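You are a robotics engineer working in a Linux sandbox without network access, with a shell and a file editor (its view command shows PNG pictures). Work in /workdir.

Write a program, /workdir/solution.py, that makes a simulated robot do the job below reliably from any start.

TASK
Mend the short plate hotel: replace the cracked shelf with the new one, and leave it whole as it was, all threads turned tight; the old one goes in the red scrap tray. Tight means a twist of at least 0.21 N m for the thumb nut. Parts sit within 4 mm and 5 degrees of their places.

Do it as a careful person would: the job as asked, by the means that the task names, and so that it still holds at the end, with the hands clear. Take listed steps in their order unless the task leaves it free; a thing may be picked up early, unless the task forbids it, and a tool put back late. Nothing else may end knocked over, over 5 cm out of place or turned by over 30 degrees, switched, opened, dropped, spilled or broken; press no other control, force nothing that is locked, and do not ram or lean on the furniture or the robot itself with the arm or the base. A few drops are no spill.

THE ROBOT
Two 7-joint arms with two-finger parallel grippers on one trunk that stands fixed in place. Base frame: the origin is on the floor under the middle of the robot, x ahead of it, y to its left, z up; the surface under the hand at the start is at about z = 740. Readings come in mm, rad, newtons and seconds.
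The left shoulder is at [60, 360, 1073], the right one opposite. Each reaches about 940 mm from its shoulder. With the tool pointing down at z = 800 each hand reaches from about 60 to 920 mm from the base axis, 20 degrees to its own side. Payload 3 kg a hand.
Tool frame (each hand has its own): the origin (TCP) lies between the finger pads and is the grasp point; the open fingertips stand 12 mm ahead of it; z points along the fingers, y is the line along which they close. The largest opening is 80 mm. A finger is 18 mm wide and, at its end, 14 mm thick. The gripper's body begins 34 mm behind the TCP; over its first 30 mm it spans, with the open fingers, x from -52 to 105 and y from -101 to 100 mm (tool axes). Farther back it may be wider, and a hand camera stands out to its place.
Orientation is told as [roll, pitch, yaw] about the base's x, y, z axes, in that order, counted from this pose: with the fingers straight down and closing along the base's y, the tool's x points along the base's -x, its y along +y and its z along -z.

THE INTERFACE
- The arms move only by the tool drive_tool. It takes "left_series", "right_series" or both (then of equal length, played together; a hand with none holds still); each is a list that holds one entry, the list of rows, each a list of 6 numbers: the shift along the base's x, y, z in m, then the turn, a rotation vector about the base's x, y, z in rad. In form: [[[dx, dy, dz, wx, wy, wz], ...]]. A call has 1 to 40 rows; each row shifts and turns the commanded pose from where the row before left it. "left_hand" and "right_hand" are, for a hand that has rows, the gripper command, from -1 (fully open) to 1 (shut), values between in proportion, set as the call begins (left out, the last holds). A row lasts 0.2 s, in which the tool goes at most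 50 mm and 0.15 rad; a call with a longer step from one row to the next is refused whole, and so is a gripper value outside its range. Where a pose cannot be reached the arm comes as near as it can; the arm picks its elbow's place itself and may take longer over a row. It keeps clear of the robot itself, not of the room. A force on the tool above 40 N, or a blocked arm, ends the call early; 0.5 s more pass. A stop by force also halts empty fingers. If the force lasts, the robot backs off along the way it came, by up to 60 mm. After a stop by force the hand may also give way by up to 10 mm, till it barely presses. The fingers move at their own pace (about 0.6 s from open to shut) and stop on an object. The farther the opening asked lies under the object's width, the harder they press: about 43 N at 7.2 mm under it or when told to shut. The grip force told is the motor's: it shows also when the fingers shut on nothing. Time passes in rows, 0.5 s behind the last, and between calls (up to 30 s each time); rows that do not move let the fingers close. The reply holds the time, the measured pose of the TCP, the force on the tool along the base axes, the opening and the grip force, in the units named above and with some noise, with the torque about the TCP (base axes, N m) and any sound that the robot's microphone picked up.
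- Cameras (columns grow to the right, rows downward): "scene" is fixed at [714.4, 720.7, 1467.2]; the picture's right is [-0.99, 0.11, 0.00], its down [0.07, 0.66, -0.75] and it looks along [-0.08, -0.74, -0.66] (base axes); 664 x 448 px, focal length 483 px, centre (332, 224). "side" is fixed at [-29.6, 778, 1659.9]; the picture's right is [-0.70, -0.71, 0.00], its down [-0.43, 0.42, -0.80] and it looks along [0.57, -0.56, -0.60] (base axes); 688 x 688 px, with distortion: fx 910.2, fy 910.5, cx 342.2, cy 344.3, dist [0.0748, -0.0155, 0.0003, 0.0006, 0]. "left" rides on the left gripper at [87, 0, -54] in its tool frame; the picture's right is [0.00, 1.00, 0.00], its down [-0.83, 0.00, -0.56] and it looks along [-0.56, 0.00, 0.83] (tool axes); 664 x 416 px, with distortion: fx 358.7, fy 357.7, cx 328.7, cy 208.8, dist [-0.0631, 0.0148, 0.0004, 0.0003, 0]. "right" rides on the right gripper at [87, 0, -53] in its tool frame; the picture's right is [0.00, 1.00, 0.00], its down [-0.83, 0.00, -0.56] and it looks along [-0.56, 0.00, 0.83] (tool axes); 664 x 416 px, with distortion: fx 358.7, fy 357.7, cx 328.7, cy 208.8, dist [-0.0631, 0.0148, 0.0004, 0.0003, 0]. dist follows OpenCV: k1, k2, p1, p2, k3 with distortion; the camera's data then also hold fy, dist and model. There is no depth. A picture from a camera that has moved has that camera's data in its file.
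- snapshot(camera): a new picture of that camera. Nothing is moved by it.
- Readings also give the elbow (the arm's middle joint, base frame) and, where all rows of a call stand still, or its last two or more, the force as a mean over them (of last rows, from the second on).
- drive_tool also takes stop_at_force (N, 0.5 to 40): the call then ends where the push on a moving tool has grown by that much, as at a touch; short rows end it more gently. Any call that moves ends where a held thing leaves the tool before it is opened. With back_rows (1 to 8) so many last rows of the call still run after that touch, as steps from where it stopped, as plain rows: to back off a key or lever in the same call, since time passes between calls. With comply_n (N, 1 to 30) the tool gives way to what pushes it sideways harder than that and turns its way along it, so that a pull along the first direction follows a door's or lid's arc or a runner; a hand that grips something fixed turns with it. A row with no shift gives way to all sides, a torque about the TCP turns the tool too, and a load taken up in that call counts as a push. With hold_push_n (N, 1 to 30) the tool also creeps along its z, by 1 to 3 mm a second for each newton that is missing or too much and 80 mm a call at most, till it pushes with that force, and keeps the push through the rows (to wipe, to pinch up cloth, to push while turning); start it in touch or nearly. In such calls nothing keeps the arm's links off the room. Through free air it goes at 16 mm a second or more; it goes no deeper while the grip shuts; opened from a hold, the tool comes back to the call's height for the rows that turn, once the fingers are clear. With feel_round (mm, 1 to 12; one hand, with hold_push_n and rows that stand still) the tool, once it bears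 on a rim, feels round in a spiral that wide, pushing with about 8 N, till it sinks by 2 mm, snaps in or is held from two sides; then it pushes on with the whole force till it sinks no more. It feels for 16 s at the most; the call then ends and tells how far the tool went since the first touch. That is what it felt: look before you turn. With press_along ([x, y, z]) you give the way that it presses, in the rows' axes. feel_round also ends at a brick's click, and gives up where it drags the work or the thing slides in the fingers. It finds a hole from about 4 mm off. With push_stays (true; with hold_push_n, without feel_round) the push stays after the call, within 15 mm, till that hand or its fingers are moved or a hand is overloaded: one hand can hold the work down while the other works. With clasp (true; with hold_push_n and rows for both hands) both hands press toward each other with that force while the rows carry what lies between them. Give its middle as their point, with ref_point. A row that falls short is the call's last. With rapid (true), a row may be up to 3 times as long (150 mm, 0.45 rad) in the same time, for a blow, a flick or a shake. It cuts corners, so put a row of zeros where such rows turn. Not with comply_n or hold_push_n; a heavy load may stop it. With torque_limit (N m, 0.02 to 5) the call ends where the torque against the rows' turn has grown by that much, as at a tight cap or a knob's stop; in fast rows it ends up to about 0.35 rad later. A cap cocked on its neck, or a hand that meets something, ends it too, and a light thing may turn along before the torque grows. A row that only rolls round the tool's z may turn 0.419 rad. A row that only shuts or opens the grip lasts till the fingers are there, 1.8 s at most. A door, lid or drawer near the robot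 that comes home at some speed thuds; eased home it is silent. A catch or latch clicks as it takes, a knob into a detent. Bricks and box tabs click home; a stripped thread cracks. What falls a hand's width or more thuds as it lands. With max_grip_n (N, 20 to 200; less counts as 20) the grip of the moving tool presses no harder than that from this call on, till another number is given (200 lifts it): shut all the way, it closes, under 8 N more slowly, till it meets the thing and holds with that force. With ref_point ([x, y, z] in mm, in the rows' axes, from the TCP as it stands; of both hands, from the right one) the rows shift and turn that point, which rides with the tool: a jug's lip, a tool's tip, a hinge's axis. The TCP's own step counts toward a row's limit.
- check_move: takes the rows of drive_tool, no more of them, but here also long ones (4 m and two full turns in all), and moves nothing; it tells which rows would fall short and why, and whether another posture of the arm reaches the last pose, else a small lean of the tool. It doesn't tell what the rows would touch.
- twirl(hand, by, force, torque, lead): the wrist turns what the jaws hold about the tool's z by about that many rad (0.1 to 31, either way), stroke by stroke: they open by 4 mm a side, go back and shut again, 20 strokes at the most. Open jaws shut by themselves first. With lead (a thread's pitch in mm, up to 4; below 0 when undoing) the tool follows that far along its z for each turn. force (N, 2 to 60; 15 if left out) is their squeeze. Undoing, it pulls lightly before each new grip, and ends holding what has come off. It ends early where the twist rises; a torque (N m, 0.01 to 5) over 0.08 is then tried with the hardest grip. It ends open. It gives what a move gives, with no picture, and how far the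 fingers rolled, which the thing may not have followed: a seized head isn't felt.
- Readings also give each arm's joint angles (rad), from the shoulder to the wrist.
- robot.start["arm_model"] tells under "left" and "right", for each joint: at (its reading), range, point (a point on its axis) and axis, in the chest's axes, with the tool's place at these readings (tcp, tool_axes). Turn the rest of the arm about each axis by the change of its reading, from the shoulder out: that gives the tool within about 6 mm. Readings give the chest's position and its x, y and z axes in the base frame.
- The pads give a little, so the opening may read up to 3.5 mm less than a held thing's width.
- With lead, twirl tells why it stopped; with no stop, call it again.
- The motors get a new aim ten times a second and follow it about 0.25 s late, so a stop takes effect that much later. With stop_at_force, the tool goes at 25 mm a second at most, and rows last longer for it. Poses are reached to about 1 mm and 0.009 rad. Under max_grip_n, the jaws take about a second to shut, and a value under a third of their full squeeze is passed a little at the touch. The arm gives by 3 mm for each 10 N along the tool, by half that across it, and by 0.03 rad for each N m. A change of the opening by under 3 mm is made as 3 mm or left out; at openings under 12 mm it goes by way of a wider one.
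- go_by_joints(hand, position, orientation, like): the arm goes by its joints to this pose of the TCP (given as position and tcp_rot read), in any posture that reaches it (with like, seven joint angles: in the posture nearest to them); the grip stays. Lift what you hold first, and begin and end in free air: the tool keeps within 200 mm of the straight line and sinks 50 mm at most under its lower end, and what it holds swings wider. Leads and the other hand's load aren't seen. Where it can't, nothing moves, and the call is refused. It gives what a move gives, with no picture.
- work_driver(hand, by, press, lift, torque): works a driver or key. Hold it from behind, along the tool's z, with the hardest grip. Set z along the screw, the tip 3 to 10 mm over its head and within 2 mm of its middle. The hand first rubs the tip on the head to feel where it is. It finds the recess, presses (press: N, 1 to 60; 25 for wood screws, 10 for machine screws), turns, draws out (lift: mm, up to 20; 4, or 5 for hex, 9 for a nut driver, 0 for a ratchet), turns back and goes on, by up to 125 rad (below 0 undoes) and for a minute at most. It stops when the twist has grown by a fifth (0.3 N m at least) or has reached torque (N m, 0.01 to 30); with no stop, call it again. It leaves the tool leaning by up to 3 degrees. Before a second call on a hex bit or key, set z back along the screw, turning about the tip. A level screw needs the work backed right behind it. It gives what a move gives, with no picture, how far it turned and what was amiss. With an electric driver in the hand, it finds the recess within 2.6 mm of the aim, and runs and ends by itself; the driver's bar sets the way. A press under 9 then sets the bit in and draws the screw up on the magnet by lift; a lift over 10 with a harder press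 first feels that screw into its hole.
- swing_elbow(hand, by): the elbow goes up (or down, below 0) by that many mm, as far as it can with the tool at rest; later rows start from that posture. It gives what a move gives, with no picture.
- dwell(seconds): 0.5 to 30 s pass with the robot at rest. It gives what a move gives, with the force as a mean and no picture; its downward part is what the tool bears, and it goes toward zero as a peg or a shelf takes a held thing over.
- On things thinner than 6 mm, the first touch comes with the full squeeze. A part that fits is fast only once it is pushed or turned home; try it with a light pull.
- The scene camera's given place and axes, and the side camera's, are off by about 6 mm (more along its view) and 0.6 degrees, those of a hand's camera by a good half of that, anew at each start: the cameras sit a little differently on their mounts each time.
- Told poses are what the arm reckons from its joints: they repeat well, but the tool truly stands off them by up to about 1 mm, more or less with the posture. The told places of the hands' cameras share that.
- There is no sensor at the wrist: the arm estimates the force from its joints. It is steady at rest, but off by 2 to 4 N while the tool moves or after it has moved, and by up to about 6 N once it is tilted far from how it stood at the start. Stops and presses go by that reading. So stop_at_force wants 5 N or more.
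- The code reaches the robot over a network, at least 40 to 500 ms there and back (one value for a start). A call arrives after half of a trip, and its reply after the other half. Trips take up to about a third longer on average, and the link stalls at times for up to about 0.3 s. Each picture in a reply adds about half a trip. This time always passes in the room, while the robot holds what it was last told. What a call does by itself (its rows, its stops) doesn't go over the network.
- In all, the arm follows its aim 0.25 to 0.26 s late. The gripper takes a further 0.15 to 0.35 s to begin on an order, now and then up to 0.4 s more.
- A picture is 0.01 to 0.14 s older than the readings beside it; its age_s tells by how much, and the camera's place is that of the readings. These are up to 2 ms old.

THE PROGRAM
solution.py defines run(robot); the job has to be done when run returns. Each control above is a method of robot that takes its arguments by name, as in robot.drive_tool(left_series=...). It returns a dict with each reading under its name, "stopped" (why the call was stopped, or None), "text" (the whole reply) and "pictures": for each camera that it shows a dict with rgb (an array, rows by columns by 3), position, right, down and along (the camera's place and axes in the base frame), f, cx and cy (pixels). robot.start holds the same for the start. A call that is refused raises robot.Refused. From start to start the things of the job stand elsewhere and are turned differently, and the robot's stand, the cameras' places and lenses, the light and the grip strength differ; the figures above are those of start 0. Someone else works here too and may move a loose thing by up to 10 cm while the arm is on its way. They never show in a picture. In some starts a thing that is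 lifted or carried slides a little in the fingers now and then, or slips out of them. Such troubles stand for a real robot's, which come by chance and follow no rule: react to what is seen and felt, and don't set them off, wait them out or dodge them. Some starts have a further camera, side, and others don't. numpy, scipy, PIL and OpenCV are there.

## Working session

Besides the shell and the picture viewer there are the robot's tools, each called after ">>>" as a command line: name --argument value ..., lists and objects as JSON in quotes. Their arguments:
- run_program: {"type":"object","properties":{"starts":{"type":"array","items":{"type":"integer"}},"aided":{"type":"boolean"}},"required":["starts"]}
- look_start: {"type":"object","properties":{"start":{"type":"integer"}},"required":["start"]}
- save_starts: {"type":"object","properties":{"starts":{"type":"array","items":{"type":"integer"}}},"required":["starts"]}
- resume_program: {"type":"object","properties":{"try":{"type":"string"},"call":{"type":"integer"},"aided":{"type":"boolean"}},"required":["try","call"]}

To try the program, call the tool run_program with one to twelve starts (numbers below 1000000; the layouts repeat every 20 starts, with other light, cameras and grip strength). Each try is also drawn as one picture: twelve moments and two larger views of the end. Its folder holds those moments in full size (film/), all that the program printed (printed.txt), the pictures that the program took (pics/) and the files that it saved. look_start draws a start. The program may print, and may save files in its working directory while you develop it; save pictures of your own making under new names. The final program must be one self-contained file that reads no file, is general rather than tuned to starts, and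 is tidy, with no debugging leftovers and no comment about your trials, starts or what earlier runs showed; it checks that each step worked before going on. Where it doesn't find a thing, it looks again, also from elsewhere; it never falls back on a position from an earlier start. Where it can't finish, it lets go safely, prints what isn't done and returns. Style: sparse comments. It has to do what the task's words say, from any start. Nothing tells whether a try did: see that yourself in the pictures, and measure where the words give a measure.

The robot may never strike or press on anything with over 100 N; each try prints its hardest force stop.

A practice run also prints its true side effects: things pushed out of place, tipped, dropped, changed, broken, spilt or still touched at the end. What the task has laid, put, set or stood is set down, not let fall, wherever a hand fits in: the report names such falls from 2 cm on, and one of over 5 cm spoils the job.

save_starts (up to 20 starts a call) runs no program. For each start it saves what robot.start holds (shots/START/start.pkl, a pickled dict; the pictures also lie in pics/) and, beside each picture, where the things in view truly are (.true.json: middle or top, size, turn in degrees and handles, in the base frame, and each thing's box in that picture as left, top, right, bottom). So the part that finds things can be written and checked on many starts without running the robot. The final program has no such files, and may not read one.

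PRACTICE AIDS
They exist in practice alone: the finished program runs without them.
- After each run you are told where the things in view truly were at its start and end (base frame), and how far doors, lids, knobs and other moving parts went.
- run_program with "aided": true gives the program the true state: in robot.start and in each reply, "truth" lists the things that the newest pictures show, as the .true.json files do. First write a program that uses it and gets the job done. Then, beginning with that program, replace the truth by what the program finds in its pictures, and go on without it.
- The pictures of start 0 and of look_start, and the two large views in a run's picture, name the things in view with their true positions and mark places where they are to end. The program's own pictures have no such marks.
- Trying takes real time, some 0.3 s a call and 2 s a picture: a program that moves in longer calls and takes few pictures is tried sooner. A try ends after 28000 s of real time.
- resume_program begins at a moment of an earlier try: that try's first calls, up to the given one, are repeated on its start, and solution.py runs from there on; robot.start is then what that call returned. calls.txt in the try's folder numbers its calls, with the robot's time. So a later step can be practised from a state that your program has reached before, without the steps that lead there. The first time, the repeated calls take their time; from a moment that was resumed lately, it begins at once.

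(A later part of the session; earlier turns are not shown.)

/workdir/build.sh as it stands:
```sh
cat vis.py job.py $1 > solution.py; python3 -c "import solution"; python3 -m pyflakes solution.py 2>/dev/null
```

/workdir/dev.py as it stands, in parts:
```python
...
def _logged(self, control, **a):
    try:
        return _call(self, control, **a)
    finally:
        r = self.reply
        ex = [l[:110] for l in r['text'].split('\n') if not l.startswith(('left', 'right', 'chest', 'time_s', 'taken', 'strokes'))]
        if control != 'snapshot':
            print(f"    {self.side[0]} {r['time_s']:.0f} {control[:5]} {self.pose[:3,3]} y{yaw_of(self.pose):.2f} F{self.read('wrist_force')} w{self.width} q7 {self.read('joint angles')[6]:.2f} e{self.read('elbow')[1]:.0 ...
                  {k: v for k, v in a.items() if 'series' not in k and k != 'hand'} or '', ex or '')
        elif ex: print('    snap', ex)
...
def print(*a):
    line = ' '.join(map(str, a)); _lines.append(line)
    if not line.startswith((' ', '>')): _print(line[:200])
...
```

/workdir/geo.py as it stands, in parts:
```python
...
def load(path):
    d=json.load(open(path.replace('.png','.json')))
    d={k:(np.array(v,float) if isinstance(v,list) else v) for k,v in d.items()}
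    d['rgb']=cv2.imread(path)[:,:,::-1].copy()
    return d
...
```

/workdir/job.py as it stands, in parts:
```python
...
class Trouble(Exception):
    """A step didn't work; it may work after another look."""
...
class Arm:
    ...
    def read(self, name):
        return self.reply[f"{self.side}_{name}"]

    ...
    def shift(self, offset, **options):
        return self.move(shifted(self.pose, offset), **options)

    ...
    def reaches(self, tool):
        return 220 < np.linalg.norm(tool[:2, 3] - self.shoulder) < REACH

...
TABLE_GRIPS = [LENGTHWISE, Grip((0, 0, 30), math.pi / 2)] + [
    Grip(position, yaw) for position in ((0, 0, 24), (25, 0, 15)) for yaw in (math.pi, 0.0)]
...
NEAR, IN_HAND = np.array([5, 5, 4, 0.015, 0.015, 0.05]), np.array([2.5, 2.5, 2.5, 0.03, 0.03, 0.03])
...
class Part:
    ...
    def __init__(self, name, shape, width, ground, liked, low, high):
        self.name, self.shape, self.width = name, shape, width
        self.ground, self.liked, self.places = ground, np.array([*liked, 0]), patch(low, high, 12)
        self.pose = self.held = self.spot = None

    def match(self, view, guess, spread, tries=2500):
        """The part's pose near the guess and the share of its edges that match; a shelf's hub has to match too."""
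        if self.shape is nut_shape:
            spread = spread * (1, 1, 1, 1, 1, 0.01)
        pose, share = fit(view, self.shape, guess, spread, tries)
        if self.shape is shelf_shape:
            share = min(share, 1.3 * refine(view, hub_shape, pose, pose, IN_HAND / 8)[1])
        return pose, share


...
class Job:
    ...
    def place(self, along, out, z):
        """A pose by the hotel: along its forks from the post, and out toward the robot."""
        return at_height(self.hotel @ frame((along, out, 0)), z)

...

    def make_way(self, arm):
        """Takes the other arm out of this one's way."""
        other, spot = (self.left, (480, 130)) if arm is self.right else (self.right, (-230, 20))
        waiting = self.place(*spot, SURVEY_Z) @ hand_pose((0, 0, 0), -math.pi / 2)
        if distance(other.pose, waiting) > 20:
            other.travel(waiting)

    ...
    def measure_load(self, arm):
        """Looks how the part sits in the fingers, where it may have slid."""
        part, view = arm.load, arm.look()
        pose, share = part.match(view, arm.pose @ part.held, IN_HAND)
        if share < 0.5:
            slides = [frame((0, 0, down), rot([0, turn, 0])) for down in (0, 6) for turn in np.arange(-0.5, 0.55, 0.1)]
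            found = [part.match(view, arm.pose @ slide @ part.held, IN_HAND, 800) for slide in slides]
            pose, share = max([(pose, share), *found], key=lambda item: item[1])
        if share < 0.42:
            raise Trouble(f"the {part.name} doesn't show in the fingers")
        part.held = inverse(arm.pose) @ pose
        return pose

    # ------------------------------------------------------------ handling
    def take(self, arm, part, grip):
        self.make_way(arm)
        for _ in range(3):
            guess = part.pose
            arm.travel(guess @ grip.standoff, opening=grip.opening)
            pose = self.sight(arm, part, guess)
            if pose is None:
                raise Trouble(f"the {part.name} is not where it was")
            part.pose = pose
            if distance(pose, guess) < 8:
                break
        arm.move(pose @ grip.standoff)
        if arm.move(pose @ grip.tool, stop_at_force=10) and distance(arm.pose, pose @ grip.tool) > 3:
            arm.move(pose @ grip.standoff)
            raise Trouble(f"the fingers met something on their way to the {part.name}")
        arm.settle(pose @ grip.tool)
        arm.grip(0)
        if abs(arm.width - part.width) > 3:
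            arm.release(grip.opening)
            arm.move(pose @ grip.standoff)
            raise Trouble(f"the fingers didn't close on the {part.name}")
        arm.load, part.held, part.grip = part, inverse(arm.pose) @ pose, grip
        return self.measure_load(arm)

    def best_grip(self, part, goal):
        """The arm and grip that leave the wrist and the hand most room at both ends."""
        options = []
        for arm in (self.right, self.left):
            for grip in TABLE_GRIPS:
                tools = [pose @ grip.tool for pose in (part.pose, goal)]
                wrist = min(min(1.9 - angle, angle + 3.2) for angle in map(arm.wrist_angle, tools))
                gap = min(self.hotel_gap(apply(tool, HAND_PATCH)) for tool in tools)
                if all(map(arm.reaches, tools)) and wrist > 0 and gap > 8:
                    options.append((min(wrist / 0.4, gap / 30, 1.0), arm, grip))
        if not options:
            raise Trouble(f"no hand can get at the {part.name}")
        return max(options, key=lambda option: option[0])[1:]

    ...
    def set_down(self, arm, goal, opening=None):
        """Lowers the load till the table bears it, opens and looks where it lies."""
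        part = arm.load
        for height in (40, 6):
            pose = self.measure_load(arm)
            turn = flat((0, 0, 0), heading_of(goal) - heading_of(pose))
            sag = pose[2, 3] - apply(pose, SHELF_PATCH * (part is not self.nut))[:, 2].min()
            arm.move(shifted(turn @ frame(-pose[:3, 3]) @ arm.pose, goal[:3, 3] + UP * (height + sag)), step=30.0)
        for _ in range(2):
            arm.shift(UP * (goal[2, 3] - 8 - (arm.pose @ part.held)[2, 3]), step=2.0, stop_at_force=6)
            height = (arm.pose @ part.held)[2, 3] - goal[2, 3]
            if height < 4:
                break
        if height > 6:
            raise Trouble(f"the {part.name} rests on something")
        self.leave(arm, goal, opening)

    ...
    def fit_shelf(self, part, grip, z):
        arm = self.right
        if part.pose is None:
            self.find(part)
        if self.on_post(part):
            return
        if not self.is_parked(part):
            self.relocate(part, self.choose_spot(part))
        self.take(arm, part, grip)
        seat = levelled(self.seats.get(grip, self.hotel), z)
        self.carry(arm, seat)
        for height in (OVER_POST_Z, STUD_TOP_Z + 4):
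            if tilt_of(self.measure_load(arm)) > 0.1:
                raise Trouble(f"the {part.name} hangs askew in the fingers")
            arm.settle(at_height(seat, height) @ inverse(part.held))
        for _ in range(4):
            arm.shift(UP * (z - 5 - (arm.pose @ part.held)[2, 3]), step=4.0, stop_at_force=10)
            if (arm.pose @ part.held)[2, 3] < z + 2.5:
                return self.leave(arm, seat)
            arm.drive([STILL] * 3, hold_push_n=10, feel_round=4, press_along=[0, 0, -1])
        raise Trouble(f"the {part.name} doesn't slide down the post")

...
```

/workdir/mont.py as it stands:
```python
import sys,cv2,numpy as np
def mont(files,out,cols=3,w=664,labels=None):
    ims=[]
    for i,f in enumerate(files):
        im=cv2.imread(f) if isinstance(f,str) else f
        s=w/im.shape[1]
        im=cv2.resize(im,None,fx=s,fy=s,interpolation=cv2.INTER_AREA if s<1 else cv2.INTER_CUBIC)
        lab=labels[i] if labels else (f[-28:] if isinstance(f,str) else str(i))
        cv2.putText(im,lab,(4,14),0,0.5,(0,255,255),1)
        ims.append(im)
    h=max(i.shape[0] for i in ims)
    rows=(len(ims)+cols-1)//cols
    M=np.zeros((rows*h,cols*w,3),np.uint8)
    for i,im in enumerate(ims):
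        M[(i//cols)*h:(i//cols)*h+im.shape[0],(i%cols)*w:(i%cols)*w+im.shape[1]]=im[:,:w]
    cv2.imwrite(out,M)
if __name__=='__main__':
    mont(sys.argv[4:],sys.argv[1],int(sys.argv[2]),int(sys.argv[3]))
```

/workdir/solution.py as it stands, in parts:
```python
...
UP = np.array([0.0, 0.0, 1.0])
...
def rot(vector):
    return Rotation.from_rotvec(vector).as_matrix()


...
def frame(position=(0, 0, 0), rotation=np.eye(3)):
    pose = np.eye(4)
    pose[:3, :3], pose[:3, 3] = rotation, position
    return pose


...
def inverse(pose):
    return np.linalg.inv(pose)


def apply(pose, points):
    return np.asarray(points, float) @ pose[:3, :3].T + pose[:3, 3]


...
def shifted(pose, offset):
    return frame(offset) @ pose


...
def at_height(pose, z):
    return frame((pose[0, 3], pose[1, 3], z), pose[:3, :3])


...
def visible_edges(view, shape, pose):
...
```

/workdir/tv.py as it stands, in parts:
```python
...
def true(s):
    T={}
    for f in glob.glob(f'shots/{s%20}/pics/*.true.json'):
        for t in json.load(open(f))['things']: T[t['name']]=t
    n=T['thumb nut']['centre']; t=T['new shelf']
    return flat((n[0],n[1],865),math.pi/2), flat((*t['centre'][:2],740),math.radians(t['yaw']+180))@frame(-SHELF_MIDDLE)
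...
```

```bash
cd /workdir; n=$(grep -n "Trying" runs/016_start6/log.txt | head -1 | cut -d: -f1); sed -n "$((n-20)),$((n+22))p" runs/016_start6/log.txt | cut -c1-170; echo ======; for s in 8 1 17; do awk '/> tighten/{f=1} f' runs/016_start$s/log.txt | cut -c1-260; done
```

```text
    l 385 drive [ 464.9  310.1 1069.2] y0.00 F[0.5, 1.7, 2.4] w80.0 q7 0.12 e366 {'left_hand': -1.0} 
      T green well insert [540.0, 492.0, 753.0] -90.0 0
      T yellow well insert [540.0, 565.0, 753.0] -90.0 0
      T yellow well insert [615.0, 565.0, 753.0] -90.0 0
  = candidates ['[347.7 167.8 740. ] h-1.6 t0.0']
    l 389 drive [ 444.   375.1 1070.4] y0.00 F[-0.6, 1.0, -0.4] w80.0 q7 0.00 e371  
    l 390 drive [ 444.1  374.5 1070.1] y0.00 F[-0.6, 1.1, -0.5] w80.0 q7 0.00 e371  
    r 392 drive [ 295.2 -175.7 1070.4] y-0.00 F[0.1, -0.6, -0.3] w79.8 q7 -0.23 e-136 {'right_hand': -1.0} 
    r 394 drive [ 295.7 -174.5 1069.5] y0.00 F[-0.8, -2.4, 0.5] w79.8 q7 -0.23 e-136 {'right_hand': -1.0} 
  = choose_spot new shelf [ -2.9 180. ] hotel [ 575.2 -104.6  865. ] h90.1 t0.0 mount [-0.5  0.8 -1.4]
> relocate new shelf 
  = best_grip left 0
> take left new shelf 
    r 397 drive [ 555.9 -334.9 1070.3] y0.00 F[-2.5, -1.0, 0.2] w79.8 q7 -0.58 e-128  
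    r 398 drive [ 555.8 -334.4 1070.3] y0.00 F[-1.5, -1.7, -0.8] w79.8 q7 -0.58 e-126  
    l 402 drive [348.  168.2 974. ] y-1.60 F[-0.3, 1.0, -0.5] w58.0 q7 -0.99 e405 {'left_hand': -0.44999999999999996} 
    l 404 drive [347.3 168.3 814.4] y-1.60 F[-0.7, 0.8, 1.2] w58.0 q7 -1.04 e301 {'left_hand': -0.44999999999999996} 
      T new shelf [505.0, 198.0, 757.0] 179.0 0
  = match new shelf [352.5 169.4 733.4] h-1.3 t0.9 share 0.07 moved [ 4.7  1.7 -6.6]
  = match new shelf [350.6 170.6 737.9] h-1.3 t0.6 share 0.04 moved [ 2.8  2.9 -2.1]
Trying to fit the new shelf: the new shelf is not where it was.
> let_go
    l 407 drive [347.7 168.4 975.1] y-1.60 F[-0.6, 1.1, -1.2] w58.0 q7 -1.00 e406  
> find new shelf
    l 410 drive [ 341.7  165.7 1070.2] y0.00 F[-0.7, 1.2, -1.2] w80.0 q7 0.45 e383 {'left_hand': -1.0} 
    l 412 drive [ 341.7  165.7 1070.1] y0.00 F[-0.7, 1.2, -1.3] w80.0 q7 0.45 e383 {'left_hand': -1.0} 
  = candidates ['[421.4 195.3 740. ] h-1.0 t0.0']
> fit_shelf new shelf  
    l 417 drive [ 444.3  374.8 1069.4] y-0.00 F[0.5, 1.3, -0.7] w80.0 q7 0.01 e374  
    l 418 drive [ 444.2  374.8 1070.5] y-0.00 F[0.6, 1.8, -1.1] w80.0 q7 0.01 e374  
    r 421 drive [ 294.8 -174.7 1070.5] y-0.00 F[1.4, -1.8, 0.7] w79.8 q7 -0.22 e-138 {'right_hand': -1.0} 
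    r 422 drive [ 294.8 -175.3 1069.7] y-0.00 F[-1.0, -0.6, 0.0] w79.8 q7 -0.22 e-138 {'right_hand': -1.0} 
  = choose_spot new shelf [ -2.9 180. ] hotel [ 575.2 -104.6  865. ] h90.1 t0.0 mount [-0.5  0.8 -1.4]
> relocate new shelf 
  = best_grip left 0
> take left new shelf 
    r 425 drive [ 556.9 -334.9 1069.8] y0.00 F[-1.7, -0.7, 0.6] w79.8 q7 -0.57 e-130  
    r 426 drive [ 555.4 -334.2 1069.9] y0.00 F[0.2, -2.0, 0.9] w79.8 q7 -0.57 e-128  
    l 430 drive [421.7 195.8 974.1] y-1.59 F[-1.7, 0.0, 0.2] w58.0 q7 -1.13 e378 {'left_hand': -0.44999999999999996} 
    l 432 drive [420.7 194.9 814.9] y-1.59 F[-0.7, 1.7, -0.3] w58.0 q7 -1.19 e300 {'left_hand': -0.44999999999999996} 
  = match new shelf [417.9 200.5 743. ] h-1.0 t0.2 share 0.81 moved [-3.6  5.1  3. ]
    l 434 drive [418.1 200.  815. ] y-1.59 F[-0.2, 1.3, -0.6] w58.0 q7 -1.19 e302  
    l 437 drive [418.1 200.9 770.1] y-1.59 F[-0.3, 1.2, 0.7] w58.0 q7 -1.25 e283 {'stop_at_force': 10} 
======
> tighten
    r 550 drive [ 574.2 -204.7  921.4] y-0.00 F[-0.2, 0.5, -0.9] w48.2 q7 0.01 e-243 {'right_hand': -0.19999999999999996} 
    r 617 twirl [ 575.3 -204.4  917.2] y-2.10 F[-0.3, 0.5, -2.7] w48.7 q7 1.70 e-98 {'by': 31.0, 'lead': 1.25, 'force': 20, 'torque': 0.3} ['fingers rolled: 17.802']
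    r 618 drive [ 574.  -204.5  918.3] y-2.10 F[0.2, 0.7, -2.9] w48.7 q7 1.70 e-99  
    r 682 twirl [ 574.8 -204.8  916.1] y-2.11 F[0.5, 0.5, -0.8] w48.4 q7 1.71 e-96 {'by': 21.897111843077518, 'lead': 1.25, 'force': 20, 'torque': 0.3} ['fingers rolled: 15.708']
    r 684 drive [ 574.6 -203.7  915. ] y-2.11 F[0.5, 0.6, -0.6] w48.4 q7 1.72 e-95  
    r 685 drive [ 573.6 -205.3  915.2] y-2.11 F[0.9, 0.8, -1.1] w48.4 q7 1.71 e-96  
    r 686 drive [ 574.8 -204.8  914. ] y-2.11 F[0.7, 0.2, -1.1] w48.4 q7 1.71 e-96  
    r 687 drive [ 574.6 -203.7  915.2] y-2.11 F[0.9, 0.2, -1.7] w48.4 q7 1.72 e-96  
    r 714 twirl [ 574.9 -204.1  915.3] y-1.43 F[0.1, -0.4, -2.1] w48.2 q7 1.08 e-115 {'by': 6.189111843077519, 'lead': 1.25, 'force': 20, 'torque': 0.3} ['fingers rolled: 2.566', 'stopped: the twist at the wrist rose to the torque asked for']
    r 720 drive [ 575.2 -204.4  915.2] y2.00 F[-1.3, 2.0, -1.3] w48.2 q7 -1.99 e-241  
    r 722 drive [ 574.8 -204.5  915.2] y2.00 F[0.0, 1.7, -1.3] w30.8 q7 -1.99 e-241 {'right_hand': 1.0} 
    r 723 drive [ 574.8 -204.5  915.2] y2.00 F[0.4, 2.1, -1.4] w30.8 q7 -1.99 e-241  
    r 727 drive [ 575.  -204.5  915.5] y0.01 F[-1.5, -0.3, -1.8] w31.1 q7 -0.22 e-167  
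    r 728 drive [ 575.  -204.5  915.5] y-0.00 F[-1.0, 0.6, -2.0] w48.2 q7 -0.22 e-166 {'right_hand': -0.19999999999999996} 
    r 729 drive [ 575.  -204.5  915.5] y-0.00 F[-1.0, 0.4, -2.1] w48.2 q7 -0.22 e-166  
    r 745 twirl [ 575.9 -204.4  915.4] y0.28 F[-1.1, 0.8, -0.3] w48.2 q7 -0.46 e-177 {'by': 2.5, 'lead': 1.25, 'force': 20, 'torque': 0.3} ['fingers rolled: 0.733', 'stopped: the twist at the wrist rose to the torque asked for']
    r 746 drive [ 575.9 -204.8  959.8] y0.28 F[1.3, -0.3, -1.4] w58.0 q7 -0.41 e-193 {'right_hand': -0.44999999999999996} 
    r 748 drive [ 574.1 -203.8  959.8] y0.00 F[0.2, 0.4, -0.7] w58.0 q7 -0.17 e-179  
      T new shelf [575.0, -121.0, 847.0] -90.0 1
  = match thumb nut [ 576.  -204.5  899.4] h90.1 t0.3 share 0.67 moved [-0.  -1.6 -0.6]
The hotel is mended and the cracked shelf is in the scrap tray.
> let_go
    r 749 drive [ 574.3 -204.5  974.9] y0.00 F[-0.1, 0.9, -1.0] w58.0 q7 -0.16 e-183  
> tighten
    r 508 drive [ 775.4 -104.5  921. ] y0.00 F[0.9, 0.8, 1.4] w48.2 q7 0.40 e-277 {'right_hand': -0.19999999999999996} 
    r 575 twirl [ 774.9 -105.   917.2] y-1.57 F[-0.3, 0.1, 0.6] w48.7 q7 1.84 e-241 {'by': 31.0, 'lead': 1.25, 'force': 20, 'torque': 0.3} ['fingers rolled: 17.279']
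    r 576 drive [ 775.8 -104.5  918.1] y-1.57 F[-0.1, 0.1, 0.1] w48.7 q7 1.84 e-241  
    r 643 twirl [ 775.2 -105.2  915.9] y-1.58 F[0.0, 0.7, 0.9] w48.4 q7 1.84 e-238 {'by': 22.420111843077517, 'lead': 1.25, 'force': 20, 'torque': 0.3} ['fingers rolled: 15.708']
    r 644 drive [ 774.8 -104.1  914.6] y-1.58 F[0.4, 0.2, 1.0] w48.4 q7 1.84 e-238  
    r 683 twirl [ 774.9 -103.4  913. ] y1.74 F[-0.4, -0.4, 1.2] w49.0 q7 -1.27 e-293 {'by': 6.7121118430775155, 'lead': 1.25, 'force': 20, 'torque': 0.3} ['fingers rolled: 3.91', 'stopped: the twist at the wrist rose to the torque asked for']
    r 684 drive [ 775.1 -104.1  914.8] y2.00 F[0.1, 1.0, 1.0] w49.0 q7 -1.52 e-298  
    r 686 drive [ 774.9 -104.1  914.8] y2.00 F[0.2, 1.4, 1.7] w31.1 q7 -1.52 e-298 {'right_hand': 1.0} 
    r 687 drive [ 774.9 -104.1  914.8] y2.00 F[0.2, 0.8, 1.7] w31.1 q7 -1.52 e-298  
    r 690 drive [ 775.8 -104.6  914.8] y0.00 F[1.5, -0.9, 1.4] w30.8 q7 0.35 e-264  
    r 692 drive [ 775.7 -104.   914.7] y0.00 F[0.4, 0.5, 1.2] w47.9 q7 0.35 e-264 {'right_hand': -0.19999999999999996} 
    r 693 drive [ 775.7 -104.1  914.7] y0.00 F[0.4, 0.5, 1.2] w47.9 q7 0.35 e-264  
    r 706 twirl [ 775.8 -104.8  914.3] y-0.14 F[0.3, -0.4, 1.5] w47.6 q7 0.49 e-262 {'by': 2.5, 'lead': 1.25, 'force': 20, 'torque': 0.3} ['fingers rolled: 0.035', 'stopped: the twist at the wrist rose to the torque asked for']
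    r 707 drive [ 775.2 -104.8  960.4] y-0.14 F[0.0, 0.0, 0.5] w57.7 q7 0.49 e-265 {'right_hand': -0.44999999999999996} 
    r 708 drive [ 776.  -104.   959.8] y0.00 F[-0.2, 0.2, 0.6] w57.7 q7 0.35 e-267  
      T new shelf [775.0, -21.0, 847.0] -90.0 1
  = match thumb nut [ 777.  -104.7  898.1] h90.1 t0.2 share 0.72 moved [-0.5 -1.7 -1.9]
The hotel is mended and the cracked shelf is in the scrap tray.
> let_go
    r 709 drive [ 775.8 -104.2  974.7] y0.00 F[-0.2, 0.4, -0.5] w57.7 q7 0.35 e-267  
> tighten
    r 548 drive [ 574.6 -104.8  921.4] y0.00 F[2.6, -0.2, -0.7] w48.3 q7 -0.10 e-126 {'right_hand': -0.19999999999999996} 
    r 615 twirl [ 574.9 -105.3  917.1] y-1.93 F[0.8, -0.5, 0.8] w48.7 q7 1.72 e-80 {'by': 31.0, 'lead': 1.25, 'force': 20, 'torque': 0.3} ['fingers rolled: 17.628']
    r 616 drive [ 574.7 -104.5  917.9] y-1.93 F[1.1, -0.4, 0.1] w48.7 q7 1.72 e-80  
    r 680 twirl [ 575.1 -104.8  915.2] y-1.95 F[1.5, -0.5, -0.8] w48.5 q7 1.73 e-80 {'by': 22.071111843077517, 'lead': 1.25, 'force': 20, 'torque': 0.3} ['fingers rolled: 15.708']
    r 682 drive [ 573.9 -104.5  915.3] y-1.95 F[2.0, -0.4, -0.7] w48.5 q7 1.73 e-80  
    r 718 twirl [ 575.6 -104.6  914.7] y0.69 F[1.5, 0.3, -0.8] w48.7 q7 -0.72 e-147 {'by': 6.363111843077519, 'lead': 1.25, 'force': 20, 'torque': 0.3} ['fingers rolled: 3.211', 'stopped: the twist at the wrist rose to the torque asked for']
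    r 721 drive [ 574.7 -105.   914.6] y2.00 F[1.1, -0.6, -0.7] w48.7 q7 -1.89 e-190  
    r 723 drive [ 574.8 -104.9  914.5] y2.00 F[3.0, -0.1, -0.6] w31.3 q7 -1.89 e-190 {'right_hand': 1.0} 
    r 724 drive [ 574.8 -104.9  914.5] y2.00 F[-0.1, -0.9, 1.0] w31.3 q7 -1.89 e-190  
    r 728 drive [ 574.8 -105.2  914.6] y0.01 F[-0.2, -3.1, 0.7] w31.1 q7 -0.10 e-123  
    r 730 drive [ 574.6 -104.7  914.5] y0.00 F[-0.6, 0.3, 0.4] w48.1 q7 -0.10 e-122 {'right_hand': -0.19999999999999996} 
    r 731 drive [ 574.6 -104.7  914.5] y0.00 F[-0.6, 0.4, 0.6] w48.1 q7 -0.10 e-122  
    r 745 twirl [ 574.4 -105.2  914.5] y-0.19 F[1.5, -0.1, -0.5] w48.9 q7 0.07 e-117 {'by': 2.5, 'lead': 1.25, 'force': 20, 'torque': 0.3} ['fingers rolled: 0.035', 'stopped: the twist at the wrist rose to the torque asked for']
    r 746 drive [ 574.5 -105.   960.4] y-0.19 F[1.3, 0.0, -1.4] w58.0 q7 0.11 e-129 {'right_hand': -0.44999999999999996} 
    r 747 drive [ 574.6 -104.9  959.7] y-0.00 F[1.2, 0.5, -0.9] w58.0 q7 -0.05 e-136  
      T new shelf [575.0, -21.0, 847.0] -90.0 1
  = match thumb nut [ 577.8 -105.5  896.8] h89.9 t0.3 share 0.72 moved [-0.8 -3.4 -3.2]
The hotel is mended and the cracked shelf is in the scrap tray.
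> let_go
    r 749 drive [ 574.3 -104.9  974.2] y-0.01 F[1.4, 0.8, -0.9] w58.0 q7 -0.04 e-140  
```

View /workdir/start0/pics/000_side.png

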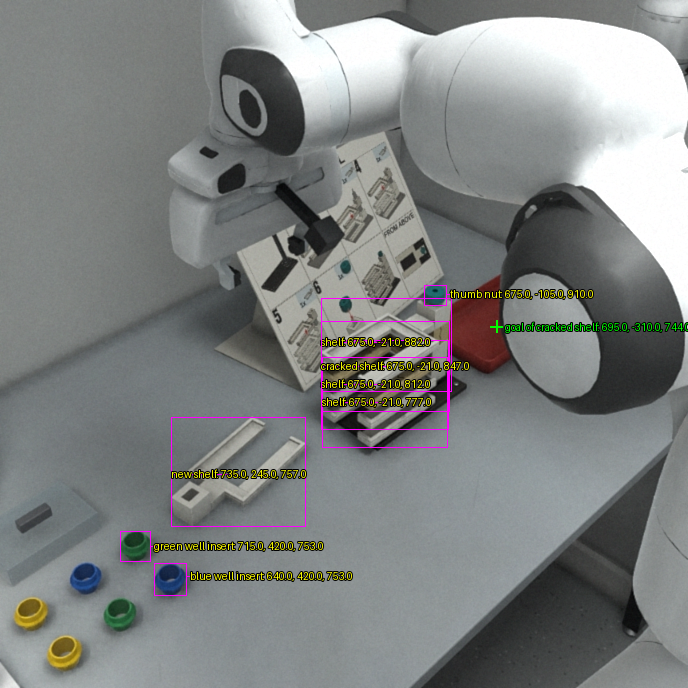

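```bash
cd /workdir; cat tv.py | head -30; python3 - <<'E'
import pickle,json,glob,numpy as np
for s in range(20):
    d=pickle.load(open(f'shots/{s}/start.pkl','rb'))
    T={}
    for f in glob.glob(f'shots/{s}/pics/*.true.json')+glob.glob(f'shots/{s}/*.true.json'):
        j=json.load(open(f))
        for t in (j if isinstance(j,list) else j.get('things',[])): T[t['name']]=t
    g=lambda n:(T[n].get('centre') or T[n].get('top'), T[n].get('yaw')) if n in T else None
    print(s, d['left_position'], d['right_position'], 'nut',g('thumb nut')[0][:2], 'new',g('new shelf'))
E
```

```text
import glob,json,time,sys
from vis import *
from geo import load
from mont import mont
np.set_printoptions(precision=1,suppress=True,linewidth=170)
def draw(view,shape,pose,sc=1,col=(0,0,255),im=None):
    if im is None: im=cv2.resize(view.rgb[:,:,::-1],None,fx=sc,fy=sc,interpolation=cv2.INTER_CUBIC)
    for u,v in visible_edges(view,shape,pose)[1]:
        cv2.circle(im,(int((u+.5)*sc*16-8),int((v+.5)*sc*16-8)),12,col,-1,cv2.LINE_AA,4)
    return im
def true(s):
    T={}
    for f in glob.glob(f'shots/{s%20}/pics/*.true.json'):
        for t in json.load(open(f))['things']: T[t['name']]=t
    n=T['thumb nut']['centre']; t=T['new shelf']
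    return flat((n[0],n[1],865),math.pi/2), flat((*t['centre'][:2],740),math.radians(t['yaw']+180))@frame(-SHELF_MIDDLE)
def err(a,b):
    d=difference(a,b); return np.r_[d[:3],np.degrees(d[3:])]
0 [615.5, 259.9, 1157.5] [459.7, -229.4, 1187.2] nut [675.0, -105.0] new ([735.0, 245.0, 757.0], 100.0)
1 [521.5, 207.0, 1102.2] [569.0, -260.6, 1202.7] nut [775.0, -105.0] new ([728.0, 273.0, 757.0], 5.0)
2 [584.6, 221.7, 1194.2] [585.5, -345.4, 1179.3] nut [625.0, -105.0] new ([613.0, 220.0, 757.0], 82.0)
3 [552.5, 38.6, 1103.3] [502.4, -412.0, 1105.2] nut [575.0, -205.0] new ([530.0, 154.0, 757.0], 100.0)
4 [520.1, 221.8, 1124.4] [536.5, -303.9, 1147.1] nut [575.0, -105.0] new ([483.0, 268.0, 757.0], -144.0)
5 [565.6, 237.1, 1110.2] [604.6, -309.2, 1193.4] nut [575.0, -105.0] new ([597.0, 251.0, 757.0], 72.0)
6 [674.0, 176.7, 1117.5] [456.3, -260.1, 1165.5] nut [575.0, -105.0] new ([431.0, 169.0, 757.0], 178.0)
7 [578.8, 175.7, 1199.7] [505.7, -312.1, 1148.3] nut [575.0, -155.0] new ([576.0, 156.0, 757.0], 180.0)
8 [505.2, 103.2, 1156.6] [522.1, -369.8, 1168.3] nut [575.0, -205.0] new ([610.0, 207.0, 757.0], -12.0)
9 [539.8, 135.8, 1116.0] [550.6, -289.6, 1123.4] nut [575.0, -105.0] new ([588.0, 216.0, 757.0], -101.0)
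10 [641.9, 271.1, 1181.8] [593.2, -256.6, 1174.3] nut [675.0, -105.0] new ([542.0, 167.0, 757.0], 9.0)
11 [527.3, 135.5, 1143.8] [533.7, -279.8, 1191.3] nut [575.0, -105.0] new ([443.0, 220.0, 757.0], -155.0)
12 [609.7, 146.6, 1173.7] [465.1, -339.4, 1194.2] nut [625.0, -155.0] new ([646.0, 158.0, 757.0], -7.0)
13 [581.1, 204.7, 1101.9] [643.2, -243.0, 1101.1] nut [675.0, -105.0] new ([788.0, 258.0, 757.0], -156.0)
14 [513.6, 226.5, 1197.6] [626.0, -285.3, 1183.5] nut [675.0, -105.0] new ([729.0, 226.0, 757.0], 148.0)
15 [635.1, 280.2, 1154.6] [507.8, -254.3, 1139.0] nut [675.0, -105.0] new ([663.0, 287.0, 757.0], 25.0)
16 [655.9, 202.2, 1179.0] [490.6, -299.3, 1124.0] nut [575.0, -105.0] new ([393.0, 162.0, 757.0], -60.0)
17 [670.5, 185.5, 1130.8] [507.4, -295.5, 1144.0] nut [575.0, -105.0] new ([701.0, 205.0, 757.0], -92.0)
18 [673.6, 166.2, 1109.9] [467.3, -274.4, 1097.3] nut [625.0, -105.0] new ([516.0, 239.0, 757.0], 43.0)
19 [549.2, 158.8, 1164.8] [458.1, -292.9, 1135.3] nut [625.0, -155.0] new ([640.0, 168.0, 757.0], -177.0)
```

```bash
cd /workdir; for s in 1 10 6 8 17; do echo "== $s"; grep -E "measure_load|> take" runs/016_start$s/log.txt | sed -e 's/  = measure_load slid//' | awk '{ if ($1==">") printf "\n%s %s:", $3,$4; else printf " %s", $0 }' | tr -s ' ' | cut -c1-200; echo; done; python3 - <<'E'
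import glob,json
zs=set()
for f in glob.glob('/workdir/shots/*/pics/*.true.json'):
    for t in json.load(open(f))['things']:
        if t['name']=='cracked shelf': zs.add(t['centre'][2])
print(zs)
E
```

```text
== 1
 [ 0.1 -2.1 0. -0. -1.3 -0. ] [ 0.5 -2.1 0.1 0.1 -1.2 0. ]
right top: [-0.1 0.8 1.5 -0.3 0.6 -0.1] [ -0.3 1. -11.6 -1.4 2. -0.4]
right cracked: [-0.8 -0.3 0.9 0.3 1.5 0.1] [-0.5 -0.5 0.6 0.2 1.5 0.1] [-1.1 0.6 0.8 0.3 1.6 0.1]
right cracked: [-0. 0.6 0. -0.1 0.1 0.1] [-0.2 1.1 0.2 -0.2 0.3 -0.3] [ 0.1 1. 0.5 -0.4 0.5 -0.4]
left new: [ 0.7 -1.3 -2.7 -0.5 0.3 0.2] [ 1.5 -0.8 -2.7 -0.7 0.4 0.2] [ 2. -0.8 -2.7 -0.5 0.5 0.1]
right new: [-0.1 -0.3 0.9 0.1 0.4 0.2] [-0.1 -0.1 1.1 0.2 0.5 0.2] [-0.5 -0.2 1.2 0.1 0.5 0.2]
right top: [ 0.3 1.2 0.5 -0.4 0.5 -0.3] [-0.3 1.1 0.5 0. 0.3 0. ] [0.1 1.3 0.6 0.1 0.2 0. ]
right thumb: [ 0. 0.2 -0.5 -1. -0.3 -0. ] [ 0.1 0.1 -0.4 0.7 -0.5 -0. ] [-0.1 0.6 -0.8 0.4 -0.6 -0. ]

== 10
 [ 0.7 -2. -1.3 0.5 -0.6 0. ] [ 0.1 -1.7 -1.1 -0. -1.3 -0. ]
right top: [-0.2 0.6 0.6 -0.2 1.1 -0.4]
right top: [-0. 0.6 0.8 0.1 0.1 -0.1] [-0. 1. 1.1 0.2 0.1 -0.3] [ 0.3 1.3 1.4 0.5 0.1 -0.3]
right cracked: [-0. -0.1 1.4 0.5 1.7 0.1] [ 0.3 -0.3 1. 0.2 1.3 0.2] [ 0.1 -0.1 0.9 0.5 1.4 0. ]
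right cracked: [ 0. 0.5 0.6 -0.1 0.1 -0.1] [ 0. 0.5 0.8 0.2 0.2 -0.1] [-0.1 0.7 0.8 0.2 0.2 -0.2]
left new: [ 1.2 -0.2 3.5 0.4 -0.2 -0.1] [ 1.9 -0.2 3.8 -0.3 -0.2 0.2] [ 1.8 -0.2 3.5 -0.1 -0. 0.3]
right new: [-0.2 -0.2 1.2 0.4 0.2 -0. ] [-1.4 -0.1 1.2 0.2 2.1 -0.1] [-1.3 -0.2 0.9 0.2 2.2 -0.2]
right top: [-0. 1.1 0.6 -0.1 0.1 -0.3] [ 0.2 1.2 0.6 -0. 0. -0.1] [ 0.1 1.2 0.6 -0. -0. -0.1]
right thumb: [ 0.2 -0.6 -1. -1.1 0.4 0.1] [ 0.1 -0.3 -0.8 0.9 0.5 0. ] [ 0.3 0.2 -1.2 0.7 0.6 0. ]

== 6
 [-0.3 -1.8 -0.1 0.8 -0. -0. ] [-0.3 -1.4 0.2 1.1 0.4 0. ]
right top: [-0.3 0.7 1.3 -0.2 0.2 -0.1] [-0. 0.7 1.7 -0.2 0.3 -0.1] [-0.1 1.1 1.7 0. 0.4 -0.2]
right cracked: [ 0.8 -0.5 2. 0. 1.5 0.1] [ 0.4 -0.6 2.1 -0.2 1.3 0.2] [ 0.2 -0.3 1.6 -0.2 1.5 0.2]
right cracked: [ 0. 0.5 1.1 -0.4 0.1 0. ] [-0.1 0. 1.2 -0.5 0.2 0. ] [-0.5 0.4 1.3 -0.3 0.2 0.1]
left new:
left new: [-3. -0.6 2.5 -0.4 0.4 -0.3] [-4.2 -1. 3.5 -0. 0.4 -0.5] [-3.9 -1.2 2.7 -0.2 0.3 -0.3]
right new: [ 0.7 -0.2 1.4 0.3 0.3 0.2] [ 0.3 -0. 1.3 0.3 0.3 0.1] [ 0.3 -0. 1.3 0.3 0.4 0.1]
right top: [ 0.1 0.2 1.7 -0.2 -0.1 0.1] [-0. 0.1 1.4 0.1 0.1 -0.1] [-0.1 0.1 1.5 -0.1 0. 0. ]
right thumb: [ 0.1 1.4 1. -0.3 -0.3 0.2] [-0.3 0.4 0.2 1. -0.1 0.2] [-0.2 0.9 0.8 1.4 -0.4 0.2]

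== 8
 [-0.1 -1.4 -0.2 1.8 -0.8 0. ] [-0.2 -1.4 -0.4 1.2 -0.8 -0. ]
right top: [-0.3 0.8 1.4 0. 0.4 -0. ] [-0.2 0.3 1.1 0.2 0.2 0.1] [ 0.1 0.5 1.1 -0. 0.4 0.2]
right cracked: [0.1 0. 1.8 0.3 1.3 0.1] [0.4 0.3 2. 0.4 1.3 0.1] [ 0.2 -0.2 1.5 0.3 1.3 0. ]
right cracked: [ 0.2 0.4 1.5 0. 0.1 -0.3] [-0.1 0.6 2. 0.1 0.1 -0.4] [-0.2 0.4 1.6 0.2 -0. -0.5]
left new: [ 0.1 -2.6 -6.5 0.1 -0.5 0.7] [ 0. -3.3 -6.8 -0. -0.1 0.7] [-0. -3.4 -6.6 0.2 -0.4 0.6]
right new: [-0.4 0.4 2.1 0.2 0.1 0.1] [-0.3 0.1 1.9 0.2 0.3 0.2] [-0.4 0.4 1.7 0.2 0.2 0.2]
right top: [-0.1 1.1 2.3 0.2 0.2 -0.4] [-0.4 0.6 1.8 0.5 0.1 -0.1] [ 0.2 0.2 1.8 0.4 0.1 -0. ]
right thumb: [-0.3 -0.7 0.5 -0.4 -0. -0.3] [-0.2 -1.4 -0.3 1.4 -0.6 -0.3] [ 0.2 -1.2 -0.7 1.1 -0.8 -0.3]

== 17
 [ 0.1 -2.6 -4.1 0.4 -0. 0. ] [ 0.1 -2.4 -3.8 0.5 -0.6 -0. ]
right top: [-0.4 0.2 0.6 0.2 0.1 -0.3] [-0.2 0. 0.8 -0. 0.3 -0.3] [-0.3 0.2 0.7 0.3 0.2 -0.4]
right cracked: [ 0.4 0.4 1.3 0.4 1. -0. ] [ 0.5 0.5 0.7 0.3 1. -0. ] [ 0.3 0.5 1.3 0.3 1.1 -0.1]
right cracked: [-0.4 -0. 0.7 -0. -0.1 0.2] [-0.5 0. 0.9 0.1 -0.1 0.1] [-0. -0.3 0.6 -0. -0.1 0.2]
right new: [-0.5 -0.4 0. 0.5 0.5 0.1] [ 0.4 -0.4 -0.2 0.3 0.3 -0.1] [-0. -0.4 0.2 0.6 0.5 0.1]
right new: [ 0.6 0.2 0.8 0.4 0.5 -0.2] [ 0.6 0.8 0.8 0.4 0.6 -0.2] [ 0.6 0.8 1. 0.4 0.6 -0.2]
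right top: [-0.4 0.1 1.1 -0. -0. -0.2] [-1. -0.4 0.9 0.3 0.1 0.2] [-0.5 -0.3 0.8 0.1 -0. 0.1]
right thumb: [-0.3 1. 0.2 -1.5 -0.3 -0. ] [-0.3 -1. -1.1 0.5 -0.2 0. ] [-0.3 -0.1 -0.5 1.3 0.4 0. ]

{847.0}
```

```bash
cd /workdir; python3 - <<'E'
s=open('job.py').read()
def rep(a,b):
    global s
    assert s.count(a)==1,(a,s.count(a))
    s=s.replace(a,b)
rep("""        if self.shape is shelf_shape:
            share""","""        if self.shape is shelf_shape and len(visible_edges(view, hub_shape, pose)[0]) > 40:
            share""")
rep("""        self.pose = self.held = self.spot = None
""","""        self.pose = self.held = self.spot = self.grip = None
        self.bias = np.zeros(3)
""")
rep("""        pose, share = part.match(view, arm.pose @ part.held, IN_HAND)
        if share < 0.5:
            slides = [frame((0, 0, down), rot([0, turn, 0])) for down in (0, 6) for turn in np.arange(-0.5, 0.55, 0.1)]
            found = [part.match(view, arm.pose @ slide @ part.held, IN_HAND, 800) for slide in slides]
            pose, share = max([(pose, share), *found], key=lambda item: item[1])
        if share < 0.42:
            raise Trouble(f"the {part.name} doesn't show in the fingers")
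        part.held = inverse(arm.pose) @ pose
        return pose
""","""        tool = shifted(arm.pose, part.bias)
        pose, share = part.match(view, tool @ part.held, IN_HAND)
        if share < 0.5:
            slides = [frame((0, 0, down), rot([0, turn, 0])) for down in (0, 6, 12) for turn in np.arange(-0.5, 0.55, 0.1)]
            found = [part.match(view, tool @ slide @ part.held, IN_HAND, 800) for slide in slides]
            pose, share = max([(pose, share), *found], key=lambda item: item[1])
        if share < 0.42:
            raise Trouble(f"the {part.name} doesn't show in the fingers")
        part.held = inverse(tool) @ pose
        return arm.pose @ part.held
""")
rep("""        arm.load, part.held, part.grip = part, inverse(arm.pose) @ pose, grip
        return self.measure_load(arm)
""","""        arm.load, part.held, part.grip, part.bias = part, inverse(arm.pose) @ pose, grip, np.zeros(3)
        seen = self.measure_load(arm)
        part.bias, part.held = UP * (seen - pose)[2, 3], inverse(arm.pose) @ at_height(seen, pose[2, 3])
        return arm.pose @ part.held
""")
rep("""                if all(map(arm.reaches, tools)) and wrist > 0 and gap > 8:""","""                if all(self.serves(arm, tool) for tool in tools) and wrist > 0 and gap > 8:""")
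rep("""    def make_way(self, arm):""","""    def serves(self, arm, tool):
        \"\"\"Whether the arm reaches there and stays clear of the other, waiting one.\"\"\"
        along = apply(inverse(self.hotel), tool[:3, 3])[0]
        return arm.reaches(tool) and (along < 220 if arm is self.right else along > -80)

    def make_way(self, arm):""")
rep("(self.left, (480, 130))","(self.left, (560, 130))")
rep("[2, 3] < z + 2.5:\n                return self.leave","[2, 3] < z + 3.5:\n                return self.leave")
rep("arm.shift(UP * (goal[2, 3] - 8 - (arm.pose","arm.shift(UP * (goal[2, 3] - 10 - (arm.pose")
open('job.py','w').write(s)
d=open('dev.py').read()
d=d.replace("w{self.width} q7","M{self.read('moment')[2]:.2f} w{self.width} q7")
open('dev.py','w').write(d)
E
sh build.sh dev.py; cat > t6.py <<'E'
import solution as S, numpy as np, math
from tv import true
class R: 
    start={'pictures':{}}
for s in range(20):
    j=S.Job(R()); j.hotel,new=true(s); j.new.pose=new
    out=[]
    for sp in ((-20,185),(-3,180),(-60,260),(20,260)):
        goal=j.place(*sp,740)
        try:
            arm,g=S.Job.best_grip.__closure__[0].cell_contents(j,j.new,goal) if False else j.best_grip(j.new,goal)
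            out.append(f'{arm.side[0]}{S.TABLE_GRIPS.index(g)}')
        except S.Trouble as t: out.append('--')
    print(s,out,(S.inverse(j.hotel)@new)[:2,3])
E
python3 t6.py
```

```text
0 ['l1', 'l0', 'l1', 'l1'] [432.7 -45.4]
1 ['l2', 'l2', 'l1', 'l1'] [385.3 -36.7]
2 ['l2', 'l2', 'l1', 'l1'] [408.2   0.3]
3 ['l0', 'l0', 'l0', 'l0'] [441.7  59.6]
4 ['l0', 'l0', 'l0', 'l0'] [323.6 160. ]
5 ['l2', 'l2', 'l1', 'l1'] [435.9 -48. ]
6 ['l0', 'l0', 'l0', 'l0'] [276.9 227.9]
7 ['l0', 'l0', 'l0', 'l0'] [311.  83.]
8 ['l2', 'l2', 'l1', 'l1'] [ 394.5 -117.2]
9 ['l4', 'l4', 'l4', 'l4'] [238.5   3. ]
10 ['l1', 'l1', 'l1', 'l1'] [285.1  50. ]
11 ['l0', 'l0', 'l0', 'l0'] [289.5 208.1]
12 ['l1', 'l4', 'l1', 'l1'] [ 302.8 -104.4]
13 ['l0', 'l0', 'l0', 'l0'] [328.8 -36.3]
14 ['l0', 'l0', 'l0', 'l0'] [375.5  17.2]
15 ['l2', 'l2', 'l1', 'l1'] [427.5 -64.1]
16 ['l4', 'l4', 'l4', 'l4'] [194.3 140. ]
17 ['l1', 'l1', 'l1', 'l1'] [ 226.1 -123.1]
18 ['l2', 'l2', 'l1', 'l1'] [401.3  47.6]
19 ['l0', 'l0', 'l0', 'l0'] [318.6  68.9]
```

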